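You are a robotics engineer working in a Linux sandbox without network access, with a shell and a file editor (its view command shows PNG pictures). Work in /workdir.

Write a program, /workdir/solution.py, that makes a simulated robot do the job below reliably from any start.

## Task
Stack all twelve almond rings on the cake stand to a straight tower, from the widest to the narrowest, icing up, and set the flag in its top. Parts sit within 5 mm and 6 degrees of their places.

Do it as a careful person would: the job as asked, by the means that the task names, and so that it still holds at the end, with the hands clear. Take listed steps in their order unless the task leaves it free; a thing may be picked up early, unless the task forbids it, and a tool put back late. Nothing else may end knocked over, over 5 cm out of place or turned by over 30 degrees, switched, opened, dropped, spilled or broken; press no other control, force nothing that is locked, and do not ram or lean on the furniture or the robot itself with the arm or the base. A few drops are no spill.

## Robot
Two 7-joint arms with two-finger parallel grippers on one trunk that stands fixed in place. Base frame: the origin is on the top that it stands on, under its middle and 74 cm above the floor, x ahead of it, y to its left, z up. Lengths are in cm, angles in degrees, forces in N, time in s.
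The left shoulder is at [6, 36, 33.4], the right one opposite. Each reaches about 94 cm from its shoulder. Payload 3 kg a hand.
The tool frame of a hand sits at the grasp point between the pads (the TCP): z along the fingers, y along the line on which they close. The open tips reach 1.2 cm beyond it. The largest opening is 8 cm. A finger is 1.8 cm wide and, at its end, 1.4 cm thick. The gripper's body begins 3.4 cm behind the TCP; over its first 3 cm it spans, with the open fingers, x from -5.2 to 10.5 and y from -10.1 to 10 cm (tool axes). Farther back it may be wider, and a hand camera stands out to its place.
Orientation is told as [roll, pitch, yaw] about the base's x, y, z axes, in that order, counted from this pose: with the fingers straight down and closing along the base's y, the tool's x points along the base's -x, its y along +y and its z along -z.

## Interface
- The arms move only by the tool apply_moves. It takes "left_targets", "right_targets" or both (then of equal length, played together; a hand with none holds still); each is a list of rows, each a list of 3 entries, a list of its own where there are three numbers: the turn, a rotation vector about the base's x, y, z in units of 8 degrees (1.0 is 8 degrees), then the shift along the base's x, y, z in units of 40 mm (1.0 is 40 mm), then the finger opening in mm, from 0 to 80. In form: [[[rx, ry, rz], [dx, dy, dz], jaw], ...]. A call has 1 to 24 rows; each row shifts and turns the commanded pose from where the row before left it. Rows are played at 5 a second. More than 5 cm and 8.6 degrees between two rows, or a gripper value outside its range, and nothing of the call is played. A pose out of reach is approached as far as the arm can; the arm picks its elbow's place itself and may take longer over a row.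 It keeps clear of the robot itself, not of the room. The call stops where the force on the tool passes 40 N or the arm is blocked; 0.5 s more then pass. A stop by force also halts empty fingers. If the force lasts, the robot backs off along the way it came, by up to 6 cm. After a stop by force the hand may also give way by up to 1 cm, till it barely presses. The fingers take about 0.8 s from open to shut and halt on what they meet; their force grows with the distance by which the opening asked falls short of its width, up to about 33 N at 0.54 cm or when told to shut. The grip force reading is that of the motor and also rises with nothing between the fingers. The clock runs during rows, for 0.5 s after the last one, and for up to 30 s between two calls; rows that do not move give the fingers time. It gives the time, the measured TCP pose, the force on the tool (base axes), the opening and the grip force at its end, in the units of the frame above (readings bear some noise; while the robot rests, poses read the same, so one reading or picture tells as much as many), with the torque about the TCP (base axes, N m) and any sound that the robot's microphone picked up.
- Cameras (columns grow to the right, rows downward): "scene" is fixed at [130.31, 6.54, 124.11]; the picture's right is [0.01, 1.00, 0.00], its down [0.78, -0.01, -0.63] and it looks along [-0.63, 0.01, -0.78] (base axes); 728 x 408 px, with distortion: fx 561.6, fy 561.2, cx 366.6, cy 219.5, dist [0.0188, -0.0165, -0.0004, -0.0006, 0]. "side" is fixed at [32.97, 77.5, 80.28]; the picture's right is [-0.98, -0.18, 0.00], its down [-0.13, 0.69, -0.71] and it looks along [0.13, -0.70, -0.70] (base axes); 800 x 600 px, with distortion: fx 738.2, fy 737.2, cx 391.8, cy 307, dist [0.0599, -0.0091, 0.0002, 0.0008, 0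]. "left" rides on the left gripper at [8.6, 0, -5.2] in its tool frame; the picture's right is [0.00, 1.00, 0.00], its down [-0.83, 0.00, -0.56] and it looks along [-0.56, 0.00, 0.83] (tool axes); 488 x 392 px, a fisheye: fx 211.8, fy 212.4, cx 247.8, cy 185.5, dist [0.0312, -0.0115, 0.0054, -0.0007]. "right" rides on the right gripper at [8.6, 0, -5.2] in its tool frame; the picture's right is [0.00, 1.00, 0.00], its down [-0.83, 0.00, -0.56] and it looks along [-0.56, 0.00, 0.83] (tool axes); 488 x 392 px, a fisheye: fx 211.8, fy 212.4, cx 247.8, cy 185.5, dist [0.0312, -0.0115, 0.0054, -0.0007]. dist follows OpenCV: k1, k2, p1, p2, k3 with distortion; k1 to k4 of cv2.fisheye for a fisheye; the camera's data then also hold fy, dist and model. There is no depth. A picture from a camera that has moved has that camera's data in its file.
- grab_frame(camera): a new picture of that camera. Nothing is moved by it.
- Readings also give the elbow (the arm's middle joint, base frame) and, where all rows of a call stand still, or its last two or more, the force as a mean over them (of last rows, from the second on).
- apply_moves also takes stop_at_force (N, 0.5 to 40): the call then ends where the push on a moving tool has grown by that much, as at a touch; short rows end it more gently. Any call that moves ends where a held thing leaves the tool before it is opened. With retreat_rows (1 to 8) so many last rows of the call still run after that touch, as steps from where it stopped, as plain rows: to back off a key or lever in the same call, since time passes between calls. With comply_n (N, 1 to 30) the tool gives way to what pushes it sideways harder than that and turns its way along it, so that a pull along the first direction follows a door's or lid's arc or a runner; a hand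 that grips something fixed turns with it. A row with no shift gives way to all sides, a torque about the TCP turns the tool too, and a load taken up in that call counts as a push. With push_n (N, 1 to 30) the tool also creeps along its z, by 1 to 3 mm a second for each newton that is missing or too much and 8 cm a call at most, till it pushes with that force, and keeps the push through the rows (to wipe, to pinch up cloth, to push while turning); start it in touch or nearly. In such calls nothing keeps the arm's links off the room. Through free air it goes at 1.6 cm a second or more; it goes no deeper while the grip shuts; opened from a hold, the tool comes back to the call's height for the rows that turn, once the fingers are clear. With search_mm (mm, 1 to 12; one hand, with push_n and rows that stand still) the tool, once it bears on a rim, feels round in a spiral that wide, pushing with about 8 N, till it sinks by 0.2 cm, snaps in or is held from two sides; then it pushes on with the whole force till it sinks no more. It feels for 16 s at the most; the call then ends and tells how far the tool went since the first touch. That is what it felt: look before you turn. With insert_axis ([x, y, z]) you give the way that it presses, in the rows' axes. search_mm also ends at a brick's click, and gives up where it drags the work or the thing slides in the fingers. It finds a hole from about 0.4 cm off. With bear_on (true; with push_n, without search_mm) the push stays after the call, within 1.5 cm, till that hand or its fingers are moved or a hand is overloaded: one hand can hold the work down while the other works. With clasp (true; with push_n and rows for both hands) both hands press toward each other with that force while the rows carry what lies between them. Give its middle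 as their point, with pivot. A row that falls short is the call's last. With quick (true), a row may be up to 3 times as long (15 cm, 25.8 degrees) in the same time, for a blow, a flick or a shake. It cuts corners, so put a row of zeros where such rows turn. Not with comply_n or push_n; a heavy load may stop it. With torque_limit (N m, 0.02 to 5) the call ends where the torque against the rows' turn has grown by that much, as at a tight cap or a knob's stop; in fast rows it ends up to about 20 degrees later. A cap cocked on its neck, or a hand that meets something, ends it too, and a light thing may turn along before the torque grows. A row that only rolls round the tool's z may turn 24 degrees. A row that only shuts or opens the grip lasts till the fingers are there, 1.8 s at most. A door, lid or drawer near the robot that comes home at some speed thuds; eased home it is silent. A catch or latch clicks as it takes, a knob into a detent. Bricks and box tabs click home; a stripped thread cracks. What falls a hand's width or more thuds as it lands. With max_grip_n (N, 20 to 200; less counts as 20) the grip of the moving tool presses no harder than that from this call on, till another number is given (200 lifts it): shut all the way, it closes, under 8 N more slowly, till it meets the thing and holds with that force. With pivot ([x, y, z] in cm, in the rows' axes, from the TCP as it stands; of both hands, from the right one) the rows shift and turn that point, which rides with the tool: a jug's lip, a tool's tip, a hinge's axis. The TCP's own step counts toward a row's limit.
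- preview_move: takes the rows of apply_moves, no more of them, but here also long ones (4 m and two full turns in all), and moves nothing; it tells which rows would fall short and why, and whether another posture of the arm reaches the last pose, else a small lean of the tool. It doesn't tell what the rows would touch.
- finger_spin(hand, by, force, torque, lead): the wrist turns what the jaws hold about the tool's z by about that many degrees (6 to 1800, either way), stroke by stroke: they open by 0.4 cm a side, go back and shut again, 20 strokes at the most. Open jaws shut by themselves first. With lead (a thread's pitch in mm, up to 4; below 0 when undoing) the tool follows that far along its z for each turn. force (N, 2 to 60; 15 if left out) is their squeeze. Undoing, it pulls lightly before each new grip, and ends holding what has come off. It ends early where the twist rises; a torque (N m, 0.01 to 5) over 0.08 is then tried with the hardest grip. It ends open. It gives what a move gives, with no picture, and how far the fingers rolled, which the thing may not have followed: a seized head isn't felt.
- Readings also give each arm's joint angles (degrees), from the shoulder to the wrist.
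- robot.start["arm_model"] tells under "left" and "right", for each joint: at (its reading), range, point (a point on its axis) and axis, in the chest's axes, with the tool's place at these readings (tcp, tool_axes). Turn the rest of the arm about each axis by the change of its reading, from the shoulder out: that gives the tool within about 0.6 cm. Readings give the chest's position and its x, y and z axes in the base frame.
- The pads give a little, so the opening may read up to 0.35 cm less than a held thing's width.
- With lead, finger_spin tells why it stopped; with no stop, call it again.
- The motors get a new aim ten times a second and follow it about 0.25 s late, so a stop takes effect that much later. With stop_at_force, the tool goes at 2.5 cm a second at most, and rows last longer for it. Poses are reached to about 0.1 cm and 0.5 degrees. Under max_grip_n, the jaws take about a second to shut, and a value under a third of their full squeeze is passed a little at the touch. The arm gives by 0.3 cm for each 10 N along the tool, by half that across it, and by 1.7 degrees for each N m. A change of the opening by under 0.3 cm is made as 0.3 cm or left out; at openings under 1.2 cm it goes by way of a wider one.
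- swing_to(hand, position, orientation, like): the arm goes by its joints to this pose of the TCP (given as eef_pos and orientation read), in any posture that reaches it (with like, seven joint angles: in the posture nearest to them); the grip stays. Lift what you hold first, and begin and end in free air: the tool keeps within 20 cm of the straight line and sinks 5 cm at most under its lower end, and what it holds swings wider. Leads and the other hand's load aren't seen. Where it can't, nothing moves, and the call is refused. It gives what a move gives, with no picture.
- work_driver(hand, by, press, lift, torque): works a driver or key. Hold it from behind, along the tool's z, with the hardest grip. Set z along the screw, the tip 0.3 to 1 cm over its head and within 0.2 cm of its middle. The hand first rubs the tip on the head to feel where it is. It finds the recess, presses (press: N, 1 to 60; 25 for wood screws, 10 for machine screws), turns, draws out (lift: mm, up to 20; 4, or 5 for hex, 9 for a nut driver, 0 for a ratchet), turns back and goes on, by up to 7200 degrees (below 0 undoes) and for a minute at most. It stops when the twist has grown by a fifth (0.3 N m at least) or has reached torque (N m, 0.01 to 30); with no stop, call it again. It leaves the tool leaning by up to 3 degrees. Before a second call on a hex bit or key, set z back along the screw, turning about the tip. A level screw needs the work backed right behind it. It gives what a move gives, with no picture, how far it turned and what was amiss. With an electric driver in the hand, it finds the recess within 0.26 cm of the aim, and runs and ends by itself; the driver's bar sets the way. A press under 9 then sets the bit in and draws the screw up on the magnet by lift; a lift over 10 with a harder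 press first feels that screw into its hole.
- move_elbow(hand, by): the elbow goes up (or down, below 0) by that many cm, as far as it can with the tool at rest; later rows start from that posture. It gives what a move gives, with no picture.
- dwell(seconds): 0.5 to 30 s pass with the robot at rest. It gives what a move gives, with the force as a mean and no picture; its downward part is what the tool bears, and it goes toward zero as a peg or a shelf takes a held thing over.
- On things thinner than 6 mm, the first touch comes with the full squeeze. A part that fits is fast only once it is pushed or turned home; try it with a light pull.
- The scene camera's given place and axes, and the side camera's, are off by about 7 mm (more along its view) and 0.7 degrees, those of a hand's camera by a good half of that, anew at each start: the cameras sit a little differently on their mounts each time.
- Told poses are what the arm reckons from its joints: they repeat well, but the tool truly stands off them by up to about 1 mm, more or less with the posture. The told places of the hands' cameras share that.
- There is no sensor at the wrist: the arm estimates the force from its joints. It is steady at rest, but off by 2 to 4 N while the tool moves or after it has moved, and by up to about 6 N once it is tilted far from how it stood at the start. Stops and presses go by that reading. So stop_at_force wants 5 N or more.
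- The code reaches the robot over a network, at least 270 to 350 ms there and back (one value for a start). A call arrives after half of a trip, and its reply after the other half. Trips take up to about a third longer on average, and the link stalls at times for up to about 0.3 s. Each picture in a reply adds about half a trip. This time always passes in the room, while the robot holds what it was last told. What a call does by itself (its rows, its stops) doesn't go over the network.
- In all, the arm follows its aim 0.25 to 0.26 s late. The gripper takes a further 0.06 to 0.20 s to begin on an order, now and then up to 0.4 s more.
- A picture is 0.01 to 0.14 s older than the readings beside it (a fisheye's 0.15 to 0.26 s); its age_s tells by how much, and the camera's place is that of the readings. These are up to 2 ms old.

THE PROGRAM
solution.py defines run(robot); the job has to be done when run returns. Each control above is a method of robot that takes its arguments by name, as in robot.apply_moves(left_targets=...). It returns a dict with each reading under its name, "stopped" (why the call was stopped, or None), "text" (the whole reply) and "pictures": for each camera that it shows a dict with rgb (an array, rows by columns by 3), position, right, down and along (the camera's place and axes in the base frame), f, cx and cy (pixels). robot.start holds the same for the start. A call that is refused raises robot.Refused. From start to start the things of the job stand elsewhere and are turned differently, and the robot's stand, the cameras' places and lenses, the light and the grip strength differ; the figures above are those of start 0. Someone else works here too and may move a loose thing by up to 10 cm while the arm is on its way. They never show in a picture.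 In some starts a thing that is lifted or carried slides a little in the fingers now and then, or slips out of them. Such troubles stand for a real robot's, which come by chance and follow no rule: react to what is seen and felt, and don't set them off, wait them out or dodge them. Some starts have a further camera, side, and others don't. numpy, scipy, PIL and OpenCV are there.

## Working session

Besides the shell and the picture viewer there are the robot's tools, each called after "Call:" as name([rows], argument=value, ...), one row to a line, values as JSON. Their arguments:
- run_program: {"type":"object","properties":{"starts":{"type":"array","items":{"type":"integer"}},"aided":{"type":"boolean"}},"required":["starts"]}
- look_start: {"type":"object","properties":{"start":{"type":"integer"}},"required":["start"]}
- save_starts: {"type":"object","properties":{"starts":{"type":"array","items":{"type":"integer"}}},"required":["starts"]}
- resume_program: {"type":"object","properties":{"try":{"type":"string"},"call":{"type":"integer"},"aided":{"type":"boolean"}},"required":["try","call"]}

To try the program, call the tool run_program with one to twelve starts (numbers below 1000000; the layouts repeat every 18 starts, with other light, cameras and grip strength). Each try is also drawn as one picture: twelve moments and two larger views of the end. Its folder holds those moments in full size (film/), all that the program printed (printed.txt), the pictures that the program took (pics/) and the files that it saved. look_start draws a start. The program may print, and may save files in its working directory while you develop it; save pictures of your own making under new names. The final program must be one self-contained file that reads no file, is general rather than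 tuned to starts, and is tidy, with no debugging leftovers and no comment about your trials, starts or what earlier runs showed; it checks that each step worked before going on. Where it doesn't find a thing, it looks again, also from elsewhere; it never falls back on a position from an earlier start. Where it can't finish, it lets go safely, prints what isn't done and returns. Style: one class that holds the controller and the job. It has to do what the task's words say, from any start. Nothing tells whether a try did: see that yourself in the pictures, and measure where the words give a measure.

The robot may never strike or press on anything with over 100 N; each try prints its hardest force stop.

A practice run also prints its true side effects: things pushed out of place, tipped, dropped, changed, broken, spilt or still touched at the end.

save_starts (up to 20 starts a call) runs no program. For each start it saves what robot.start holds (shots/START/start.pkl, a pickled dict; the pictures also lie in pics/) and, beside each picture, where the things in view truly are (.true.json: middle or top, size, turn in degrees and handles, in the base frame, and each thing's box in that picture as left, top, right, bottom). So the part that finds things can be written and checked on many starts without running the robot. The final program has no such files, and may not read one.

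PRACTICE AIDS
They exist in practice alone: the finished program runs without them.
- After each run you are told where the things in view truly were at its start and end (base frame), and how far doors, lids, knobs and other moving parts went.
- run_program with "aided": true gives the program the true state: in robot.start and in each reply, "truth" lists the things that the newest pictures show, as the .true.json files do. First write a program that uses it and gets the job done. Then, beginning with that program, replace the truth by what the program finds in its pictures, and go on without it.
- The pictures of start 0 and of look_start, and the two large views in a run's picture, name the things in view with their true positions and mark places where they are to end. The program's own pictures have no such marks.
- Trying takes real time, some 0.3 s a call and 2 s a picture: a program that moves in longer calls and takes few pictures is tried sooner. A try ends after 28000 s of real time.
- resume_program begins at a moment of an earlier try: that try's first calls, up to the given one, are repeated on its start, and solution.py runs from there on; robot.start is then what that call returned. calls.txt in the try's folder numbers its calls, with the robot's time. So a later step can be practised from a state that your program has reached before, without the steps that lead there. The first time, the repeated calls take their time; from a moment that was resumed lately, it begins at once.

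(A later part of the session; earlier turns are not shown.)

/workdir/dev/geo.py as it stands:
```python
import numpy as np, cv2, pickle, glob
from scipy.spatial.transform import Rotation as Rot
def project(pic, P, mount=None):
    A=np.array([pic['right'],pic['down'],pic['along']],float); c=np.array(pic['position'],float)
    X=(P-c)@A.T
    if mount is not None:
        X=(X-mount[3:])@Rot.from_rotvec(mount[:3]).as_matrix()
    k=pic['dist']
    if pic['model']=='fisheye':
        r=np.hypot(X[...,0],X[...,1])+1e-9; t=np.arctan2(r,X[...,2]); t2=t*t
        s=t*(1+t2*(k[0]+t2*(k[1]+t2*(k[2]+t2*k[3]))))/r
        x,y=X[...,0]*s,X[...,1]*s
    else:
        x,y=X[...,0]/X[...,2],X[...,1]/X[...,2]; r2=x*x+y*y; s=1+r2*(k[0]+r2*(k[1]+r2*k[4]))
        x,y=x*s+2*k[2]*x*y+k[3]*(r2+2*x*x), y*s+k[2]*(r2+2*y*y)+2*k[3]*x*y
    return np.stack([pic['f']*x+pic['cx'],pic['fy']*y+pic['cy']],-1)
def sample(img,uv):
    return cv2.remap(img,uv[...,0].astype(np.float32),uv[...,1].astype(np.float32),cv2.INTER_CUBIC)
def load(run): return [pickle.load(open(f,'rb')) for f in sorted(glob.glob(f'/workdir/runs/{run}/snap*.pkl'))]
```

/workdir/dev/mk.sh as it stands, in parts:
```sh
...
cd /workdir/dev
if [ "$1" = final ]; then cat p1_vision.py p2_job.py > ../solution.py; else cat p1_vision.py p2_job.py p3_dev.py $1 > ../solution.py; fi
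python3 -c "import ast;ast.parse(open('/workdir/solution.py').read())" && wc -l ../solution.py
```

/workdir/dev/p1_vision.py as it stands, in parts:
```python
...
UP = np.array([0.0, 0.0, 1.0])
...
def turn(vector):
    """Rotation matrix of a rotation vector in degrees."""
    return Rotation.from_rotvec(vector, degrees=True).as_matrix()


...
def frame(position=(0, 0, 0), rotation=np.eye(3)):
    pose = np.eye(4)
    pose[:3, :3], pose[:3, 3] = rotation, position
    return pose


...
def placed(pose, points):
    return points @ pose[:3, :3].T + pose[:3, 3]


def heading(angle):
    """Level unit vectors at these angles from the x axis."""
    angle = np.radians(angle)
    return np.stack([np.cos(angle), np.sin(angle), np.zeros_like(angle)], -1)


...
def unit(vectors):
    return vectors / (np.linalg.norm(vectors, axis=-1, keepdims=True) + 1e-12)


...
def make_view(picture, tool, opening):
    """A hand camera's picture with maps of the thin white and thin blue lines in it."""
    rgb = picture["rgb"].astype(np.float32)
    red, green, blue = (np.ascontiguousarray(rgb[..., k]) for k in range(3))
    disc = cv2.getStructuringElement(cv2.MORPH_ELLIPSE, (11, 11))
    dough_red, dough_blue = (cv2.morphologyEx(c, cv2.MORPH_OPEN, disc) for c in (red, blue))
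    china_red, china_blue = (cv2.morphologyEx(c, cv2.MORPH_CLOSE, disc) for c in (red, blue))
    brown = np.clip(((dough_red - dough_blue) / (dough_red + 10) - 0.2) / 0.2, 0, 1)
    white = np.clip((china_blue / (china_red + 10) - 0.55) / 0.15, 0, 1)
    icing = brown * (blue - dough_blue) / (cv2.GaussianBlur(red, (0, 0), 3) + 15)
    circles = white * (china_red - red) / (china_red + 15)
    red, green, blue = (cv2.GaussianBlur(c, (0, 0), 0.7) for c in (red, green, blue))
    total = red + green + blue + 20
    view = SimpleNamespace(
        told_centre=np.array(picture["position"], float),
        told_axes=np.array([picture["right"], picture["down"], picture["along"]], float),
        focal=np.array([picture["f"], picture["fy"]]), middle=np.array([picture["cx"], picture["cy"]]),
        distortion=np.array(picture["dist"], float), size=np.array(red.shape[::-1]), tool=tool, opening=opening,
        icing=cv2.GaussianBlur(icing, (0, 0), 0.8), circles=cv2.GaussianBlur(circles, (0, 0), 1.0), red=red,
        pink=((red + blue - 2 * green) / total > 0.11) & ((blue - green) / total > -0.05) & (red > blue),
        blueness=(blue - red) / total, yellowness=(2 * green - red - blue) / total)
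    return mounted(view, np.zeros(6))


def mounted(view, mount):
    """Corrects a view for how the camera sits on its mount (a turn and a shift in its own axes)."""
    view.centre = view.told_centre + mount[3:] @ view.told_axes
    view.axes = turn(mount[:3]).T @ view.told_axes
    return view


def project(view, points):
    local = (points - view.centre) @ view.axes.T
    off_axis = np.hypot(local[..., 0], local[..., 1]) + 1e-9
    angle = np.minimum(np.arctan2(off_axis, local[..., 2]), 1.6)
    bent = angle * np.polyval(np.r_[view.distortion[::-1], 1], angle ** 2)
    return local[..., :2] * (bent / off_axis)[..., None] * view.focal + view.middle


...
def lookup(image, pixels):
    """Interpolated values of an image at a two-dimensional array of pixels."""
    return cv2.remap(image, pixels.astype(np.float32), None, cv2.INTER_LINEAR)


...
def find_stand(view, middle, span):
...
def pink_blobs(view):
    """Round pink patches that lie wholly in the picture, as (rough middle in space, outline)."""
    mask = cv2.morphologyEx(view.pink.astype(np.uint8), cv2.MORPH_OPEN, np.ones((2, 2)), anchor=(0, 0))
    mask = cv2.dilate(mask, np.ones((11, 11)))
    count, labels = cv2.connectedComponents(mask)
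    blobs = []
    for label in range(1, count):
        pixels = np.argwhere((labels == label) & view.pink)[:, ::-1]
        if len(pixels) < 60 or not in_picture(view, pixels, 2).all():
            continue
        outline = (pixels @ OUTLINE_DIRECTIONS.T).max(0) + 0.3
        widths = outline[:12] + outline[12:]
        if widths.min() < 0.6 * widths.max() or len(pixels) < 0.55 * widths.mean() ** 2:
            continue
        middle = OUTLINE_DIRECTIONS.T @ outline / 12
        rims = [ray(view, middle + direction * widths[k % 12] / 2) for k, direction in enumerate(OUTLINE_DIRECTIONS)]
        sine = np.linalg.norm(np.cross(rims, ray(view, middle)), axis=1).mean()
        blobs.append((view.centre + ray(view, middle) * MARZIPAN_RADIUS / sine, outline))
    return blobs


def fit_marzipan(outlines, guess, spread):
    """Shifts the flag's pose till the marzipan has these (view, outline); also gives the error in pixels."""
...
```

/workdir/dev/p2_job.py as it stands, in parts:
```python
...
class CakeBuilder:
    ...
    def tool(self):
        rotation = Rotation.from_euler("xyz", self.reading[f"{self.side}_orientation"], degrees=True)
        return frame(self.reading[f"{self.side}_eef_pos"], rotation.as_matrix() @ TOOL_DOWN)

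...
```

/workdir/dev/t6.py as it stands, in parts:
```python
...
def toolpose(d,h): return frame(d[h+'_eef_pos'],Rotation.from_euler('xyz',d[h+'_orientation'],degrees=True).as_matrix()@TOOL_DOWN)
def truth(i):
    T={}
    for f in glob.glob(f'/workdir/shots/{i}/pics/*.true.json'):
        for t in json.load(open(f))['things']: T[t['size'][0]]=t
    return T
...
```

```bash
cd /workdir; cat runs/008_start0/printed.txt | cut -c1-250
```

```text
1.8 [66.21, 29.31, 1.84] 14.5 1.66 12.2 [-0.2, 0.7, -0.3]
2.2 [66.22, 29.31, 2.23] 14.5 1.62 9.2 [0.2, 0.3, -0.8]
2.4 [66.22, 29.3, 2.42] 14.5 1.62 9.6 [0.1, -0.5, -1.3]
2.5 [66.2, 29.27, 2.5] 14.5 1.62 9.7 [0.3, -0.3, -1.4]
2.6 [66.21, 29.31, 2.65] 14.5 1.44 0.3 [0.2, -0.2, 0.0]
2.6 [66.24, 29.26, 2.81] 11.5 1.18 3.8 [0.5, 0.9, 4.4]
2.7 [66.23, 29.25, 2.73] 14.5 1.4 0.1 [1.4, 1.2, -0.2]
2.7 [66.27, 29.29, 2.8] 11.5 1.14 0.6 [1.8, 1.1, 2.0]
2.7 [66.21, 29.27, 2.92] 8.5 0.72 0.0 [-0.6, 0.8, 4.7]
2.8 [66.14, 29.25, 2.81] 14.5 1.45 0.0 [-0.2, 1.0, -0.4]
2.8 [66.14, 29.26, 2.82] 11.5 1.15 0.2 [0.0, 1.1, -0.3]
2.8 [66.19, 29.24, 2.93] 8.5 0.92 0.1 [0.1, 1.1, 1.5]
[58.7, 38.1, 1.1] [58.7, 38.1, 1.1]
go l [52.64 38.1   2.6 ] -90 -> [52.7, 38.06, 2.7] [0.0, -0.1, -89.9] w 1.82 0.3 F [0.6, 0.5, 0.1] q [-14, 25, 9, 141, -15, 15, -82] None 
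go l [52.64 38.1   2.6 ] -90 -> [52.68, 38.04, 2.58] [0.0, -0.1, -89.9] w 3.12 0.0 F [-0.5, 0.0, -0.1] q [-14, 25, 9, 141, -15, 14, -82] None 
[58.7, 38.1, 1.1] [59.4, 38.1, 1.1]
go l [52.64 38.1   2.6 ] -90 -> [52.68, 38.05, 2.7] [0.0, -0.1, -89.9] w 2.22 0.0 F [-0.8, -0.6, -1.0] q [-14, 25, 9, 141, -15, 14, -82] None 
go l [52.64 38.1   1.8 ] -90 -> [52.66, 38.09, 1.83] [0.0, -0.1, -89.9] w 2.22 0.1 F [0.6, -0.1, 0.8] q [-14, 27, 8, 141, -16, 14, -81] None 
[58.7, 38.1, 1.1] [59.4, 38.1, 1.1]
go l [65.07 20.13  2.6 ] -70 -> [65.14, 20.09, 2.79] [0.0, 0.3, -70.0] w 1.81 0.1 F [1.7, 0.6, 2.6] q [3, 40, 12, 111, -15, 31, -45] None 
go l [65.07 20.13  2.6 ] -70 -> [65.08, 20.11, 2.67] [0.0, 0.3, -70.0] w 3.11 0.0 F [0.0, 0.9, 0.8] q [3, 40, 12, 111, -15, 31, -45] None 
[60.7, 18.5, 1.1] [59.6, 18.1, 1.1]
go l [65.07 20.13  2.6 ] -70 -> [65.08, 20.12, 2.65] [0.0, 0.3, -70.0] w 2.21 0.1 F [0.0, 1.0, 0.7] q [3, 40, 12, 111, -15, 31, -45] None 
go l [65.07 20.13  1.8 ] -70 -> [65.12, 20.08, 1.89] [0.0, 0.3, -70.0] w 2.21 0.1 F [0.8, 0.3, -0.3] q [3, 41, 11, 110, -15, 30, -45] None 
[60.6, 18.5, 1.1] [59.6, 18.1, 1.1]
```

```bash
cd /workdir/dev; python3 - <<'E'
s=open('p1_vision.py').read()
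s=s.replace('''    total = red + green + blue + 20
''','''    total = red + green + blue + 20
    rosiness = red + blue - 2 * green
    pink = (rosiness > 0.11 * total) & (blue - green > -0.05 * total) & (red > blue)
    pink &= rosiness > 0.5 * cv2.dilate(rosiness * pink, np.ones((7, 7)))
''')
s=s.replace('''        pink=((red + blue - 2 * green) / total > 0.11) & ((blue - green) / total > -0.05) & (red > blue),
''','''        pink=cv2.morphologyEx(pink.astype(np.uint8), cv2.MORPH_OPEN, np.ones((3, 3))),
''')
s=s.replace('''    mask = cv2.morphologyEx(view.pink.astype(np.uint8), cv2.MORPH_OPEN, np.ones((2, 2)), anchor=(0, 0))
    mask = cv2.dilate(mask, np.ones((11, 11)))
    count, labels = cv2.connectedComponents(mask)
''','''    count, labels = cv2.connectedComponents(cv2.dilate(view.pink, np.ones((11, 11))))
''').replace("np.argwhere((labels == label) & view.pink)","np.argwhere(labels * view.pink == label)")
open('p1_vision.py','w').write(s)
E
cat > t12.py <<'E'
from p1_vision import *
from t6 import toolpose, truth
from geo import load
import pickle
np.set_printoptions(precision=2,suppress=True,linewidth=160)
S=load('006_start0')
for s in S:
    if s['tag'][-2:]==['carry_to','see_held_ring']:
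        p=s['load']['pose']; D=s['load']['name']; print(D,p[:3,3],'wall y %.2f'%(p[1,3]-np.sign(p[1,3])*(D/2-.8)*(D>7)))
def mk(s,M=None): return mounted(make_view(s['pic'],toolpose(s['read'],s['cam']),s['read'][s['cam']+'_width']),s['mount'] if M is None else M)
M=S[-1]['mount']
for s in S[:3]+S[3:80:6]+S[79:96]+load('005_start0')[65:72]:
    v=mk(s,M); T={round(t['size'][0],1):t for t in s['truth']}
    if 6.5 not in T: continue
    t=T[6.5]; c=np.array(t['centre'])-1.65*heading(t['yaw'])-[0.12,0,0]; c[2]=t['foot_top_z'][0]+1.57
    for m,o in pink_blobs(v):
        p,e=fit_marzipan([(v,o)],frame(c),(9,9,9)); p2,e2=fit_marzipan([(v,o)],frame(c),(9,9,.01))
        print(s['tag'][-1],'dist %.0f'%np.linalg.norm(c-v.centre),'rough',m-c,'free',p[:3,3]-c,'%.2f'%e,'along %.2f'%((p[:3,3]-c)@unit(c-v.centre)),'fixz',p2[:3,3]-c,'%.2f'%e2)
out=[]
for i in range(18):
    d=pickle.load(open(f'/workdir/shots/{i}/start.pkl','rb')); T=truth(i)
    for h in ('left','right'):
        v=make_view(d['pictures'][h],toolpose(d,h),8); q,p=find_stand(v,v.tool[:3,3],34)
        out.append('%.2f/%.0f'%(q,np.linalg.norm(p[:2,3]-T[19.0]['centre'][:2])))
print(out)
E
python3 t12.py
```

```text
14.0 [-0.06 -6.27  0.74] wall y -0.07
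13.2 [-0.    5.66  0.73] wall y -0.14
12.4 [-0.07  5.25  0.8 ] wall y -0.15
11.6 [ 0.08 -5.    0.66] wall y -0.00
10.8 [0.07 4.48 0.79] wall y -0.12
10.0 [0.02 4.02 0.75] wall y -0.18
9.2 [ 0.19 -3.79  0.69] wall y 0.01
8.4 [-0.02  3.23  0.7 ] wall y -0.17
7.6 [0.07 2.86 0.71] wall y -0.14
6.8 [ 0.05 -0.09  0.77] wall y -0.09
6.0 [-0.04 -0.14  0.73] wall y -0.14
5.2 [-0.08  0.01  0.8 ] wall y 0.01
survey dist 37 rough [-0.14 -0.03 -1.4 ] free [-0.17 -0.04 -1.93] 0.13 along 1.94 fixz [ 0.08  0.02 -0.  ] 0.41
look_down_at dist 33 rough [-0.01 -0.07  0.15] free [ 0.66  0.63 -1.42] 0.17 along 1.69 fixz [ 0.05 -0.01 -0.  ] 0.54
look_down_at dist 33 rough [-0.46  0.41  0.88] free [ 0.11 -0.2  -0.42] 0.19 along 0.47 fixz [-0.06 -0.02 -0.  ] 0.16
calibrate dist 27 rough [-0.44 -0.26  0.62] free [ 0.3   0.16 -0.4 ] 0.18 along 0.53 fixz [ 0.02 -0.   -0.  ] 0.25
place_ring dist 15 rough [-0.51 -0.2   0.78] free [-0.05 -0.06  0.14] 0.21 along -0.15 fixz [ 0.05 -0.03  0.  ] 0.34
approach_ring dist 20 rough [-0.88  0.01 -0.28] free [-0.98  0.01 -0.29] 0.40 along 1.02 fixz [-0.33  0.   -0.  ] 0.66
look_down_at dist 22 rough [-0.02 -0.01  0.21] free [-0.02 -0.01 -0.2 ] 0.10 along 0.20 fixz [-0.02 -0.01 -0.  ] 0.16
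look_down_at dist 22 rough [ 0.01  0.02 -0.02] free [ 0.    0.01 -0.35] 0.13 along 0.35 fixz [ 0.    0.02 -0.  ] 0.18
see_marzipan dist 17 rough [0.22 0.42 0.82] free [0.   0.05 0.11] 0.15 along -0.12 fixz [-0.03 -0.01  0.  ] 0.25
see_marzipan dist 13 rough [-0.06 -0.03 -0.09] free [-0.32 -0.48 -0.65] 1.05 along 0.86 fixz [-0.14  0.09 -0.  ] 0.67
see_marzipan dist 13 rough [ 0.02  0.08 -0.06] free [-0.29 -0.25 -0.6 ] 0.74 along 0.70 fixz [-0.02  0.13 -0.  ] 1.16
look_down_at dist 22 rough [-0.04 -0.06  0.54] free [-0.04 -0.06  0.12] 0.33 along -0.12 fixz [-0.04 -0.06  0.  ] 0.30
look_down_at dist 22 rough [-0.03 -0.01  0.52] free [-0.02 -0.02  0.13] 0.22 along -0.13 fixz [-0.02 -0.02  0.  ] 0.21
look_down_at dist 23 rough [-0.01 -0.06  0.52] free [-0.01 -0.06  0.1 ] 0.20 along -0.10 fixz [-0.01 -0.06  0.  ] 0.17
look_down_at dist 23 rough [-0.04 -0.05  0.45] free [-0.03 -0.05  0.08] 0.20 along -0.08 fixz [-0.03 -0.05  0.  ] 0.23
look_down_at dist 23 rough [-0.07 -0.03  0.51] free [-0.06 -0.04  0.13] 0.24 along -0.13 fixz [-0.06 -0.04  0.  ] 0.27
look_down_at dist 23 rough [-0.04 -0.03  0.48] free [-0.04 -0.03  0.13] 0.20 along -0.13 fixz [-0.04 -0.03  0.  ] 0.19
look_down_at dist 23 rough [-0.04 -0.02  0.55] free [-0.04 -0.03  0.17] 0.18 along -0.18 fixz [-0.04 -0.02  0.  ] 0.23
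look_down_at dist 23 rough [-0.05 -0.03  0.5 ] free [-0.05 -0.03  0.12] 0.20 along -0.12 fixz [-0.05 -0.03  0.  ] 0.27
see_marzipan dist 18 rough [0.24 0.25 0.56] free [-0.06 -0.07 -0.21] 0.18 along 0.23 fixz [ 0.02  0.01 -0.  ] 0.20
see_marzipan dist 14 rough [-0.05  0.03 -0.11] free [-0.37 -0.31 -0.64] 1.18 along 0.80 fixz [-0.07  0.14 -0.  ] 0.96
see_marzipan dist 14 rough [-0.02 -0.02 -0.1 ] free [-0.27 -0.34 -0.58] 0.96 along 0.72 fixz [-0.01  0.06 -0.  ] 1.00
look_down_at dist 22 rough [-0.06 -0.01  0.41] free [-0.05 -0.01 -0.02] 0.24 along 0.02 fixz [-0.05 -0.01 -0.  ] 0.25
g dist 17 rough [-0.17 -0.38  0.66] free [ 0.05  0.03 -0.1 ] 0.20 along 0.11 fixz [ 0.03 -0.02 -0.  ] 0.25
g dist 14 rough [-0.23 -0.45  0.57] free [-0.01 -0.04  0.02] 0.22 along -0.04 fixz [-0.01 -0.03  0.  ] 0.22
g dist 14 rough [ 0.06  0.07 -0.14] free [ 0.28  0.41 -0.61] 0.84 along 0.79 fixz [ 0.06 -0.02 -0.  ] 1.31
g dist 14 rough [ 0.02  0.07 -0.13] free [ 0.17  0.42 -0.6 ] 1.18 along 0.75 fixz [-0.01 -0.01 -0.  ] 1.45
g dist 14 rough [ 0.01 -0.08  0.02] free [ 0.25  0.37 -0.55] 1.06 along 0.70 fixz [ 0.02 -0.04 -0.  ] 1.21
g dist 14 rough [-0.03 -0.07 -0.02] free [ 0.15  0.33 -0.54] 0.87 along 0.65 fixz [-0.02 -0.05 -0.  ] 1.32
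g dist 21 rough [-0.15 -0.25  0.63] free [ 0.06  0.13 -0.32] 0.22 along 0.35 fixz [-0.01  0.01 -0.  ] 0.28
['0.99/0', '0.72/23', '0.98/0', '0.99/0', '0.98/0', '0.98/0', '1.00/0', '0.99/0', '0.99/1', '0.98/1', '0.99/0', '0.92/1', '0.99/0', '0.99/1', '0.99/0', '0.99/0', '0.97/0', '0.97/0', '0.99/1', '0.99/0', '0.99/1', '0.96/0', '0.99/0', '0.95/0', '-0.05/72', '0.99/1', '0.97/0', '0.55/64', '0.99/0', '0.96/0', '0.87/0', '0.98/1', '0.89/1', '0.92/1', '0.59/33', '0.99/0']
```

```bash
cd /workdir/dev; cat > t13.py <<'E'
from p1_vision import *
from t6 import toolpose
from geo import load
S=load('005_start0'); ims=[]
for s in S[66:70]:
    im=s['pic']['rgb'][150:270,190:310]; ims.append(cv2.resize(im,None,fx=4,fy=4,interpolation=cv2.INTER_CUBIC))
im=S[72]['pic']['rgb']; v=im.astype(int); m=(v[...,0]+v[...,2]-2*v[...,1]>60); ys,xs=np.nonzero(m); cy,cx=int(np.median(ys)),int(np.median(xs))
ims.append(cv2.resize(im[cy-70:cy+50,cx-60:cx+60],None,fx=4,fy=4,interpolation=cv2.INTER_CUBIC))
cv2.imwrite('/workdir/my/m3.png',np.hstack(ims)[...,::-1])
E
python3 t13.py
```

```text
(no output)
```

View /workdir/my/m3.png

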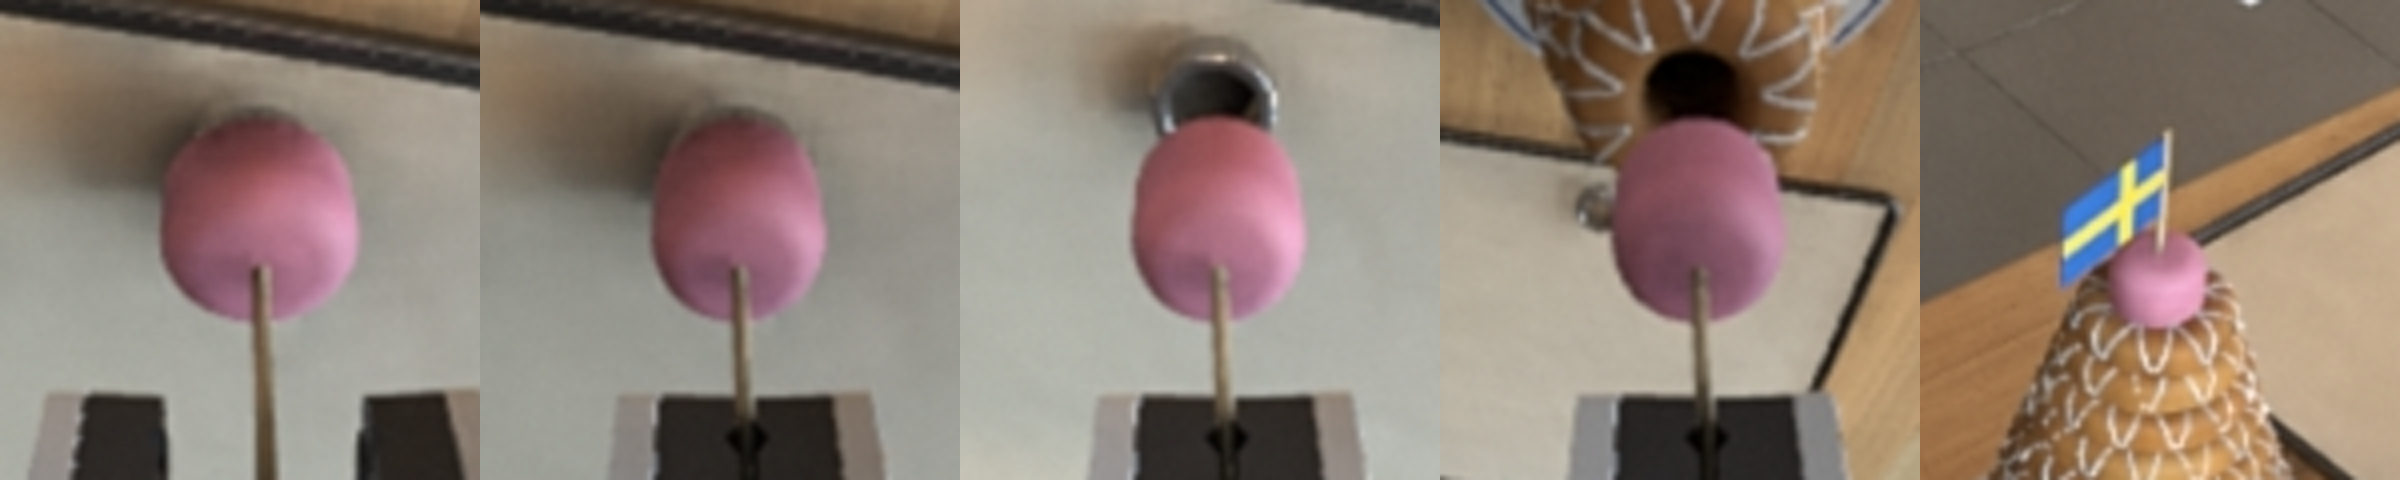

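```bash
cd /workdir/dev; cat > t14.py <<'E'
from p1_vision import *
from t6 import toolpose
from geo import load
np.set_printoptions(precision=2,suppress=True,linewidth=160)
S=load('006_start0'); ims=[]
def mk(s): return mounted(make_view(s['pic'],toolpose(s['read'],s['cam']),s['read'][s['cam']+'_width']),s['mount'])
for n in (79,80,84,85,86,87,95,96,109,110):
    s=S[n]; v=mk(s); T={round(t['size'][0],1):t for t in s['truth']}; t=[t for t in s['truth'] if 'flag' in t['name']][0]
    c=np.array(t['centre'])-1.65*heading(t['yaw'])-[0.12,0,0]; c[2]=t['foot_top_z'][0]+1.57
    st=np.arange(-2.2,2.2,0.02); x,y=np.meshgrid(st,st)
    P=placed(frame(c+UP*0.45,turn(UP*t['yaw'])),np.stack([x,y,0*x],-1)); px=project(v,P)
    im=lookup(s['pic']['rgb'],px); ims.append(im)
    m=lookup(v.pink.astype(np.float32),px)>.5; pts=np.stack([x[m],y[m]],1); d=heading(np.arange(0,180,22.5))[:,:2]
    print(n,t['size'],np.ptp(pts@d.T,axis=0))
cv2.imwrite('/workdir/my/m3.png',np.vstack([np.hstack(ims[:5]),np.hstack(ims[5:])])[...,::-1])
E
python3 t14.py
```

```text
79 [6.5, 3.2, 7.6] [3.06 3.16 3.14 3.11 3.1  3.1  3.13 3.11]
80 [6.5, 3.2, 7.6] [3.06 3.13 3.13 3.14 3.02 3.08 3.07 3.09]
84 [6.5, 3.2, 7.6] [3.26 3.28 3.15 3.09 3.08 3.09 3.14 3.24]
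85 [6.5, 3.2, 7.6] [3.18 3.2  3.13 3.19 3.14 3.13 3.1  3.23]
86 [6.5, 3.2, 7.6] [3.18 3.27 3.15 3.11 3.06 3.13 3.15 3.27]
87 [6.5, 3.2, 7.6] [3.16 3.22 3.17 3.16 3.04 3.12 3.13 3.2 ]
95 [6.5, 3.2, 7.6] [3.2  3.25 3.14 3.1  3.08 3.07 3.1  3.22]
96 [6.5, 3.2, 7.6] [3.18 3.21 3.18 3.07 2.98 3.11 3.07 3.2 ]
109 [6.5, 3.2, 7.6] [3.16 3.23 3.15 3.1  3.02 3.08 3.07 3.22]
110 [6.5, 3.2, 7.6] [3.18 3.26 3.15 3.12 3.04 3.09 3.11 3.22]
```

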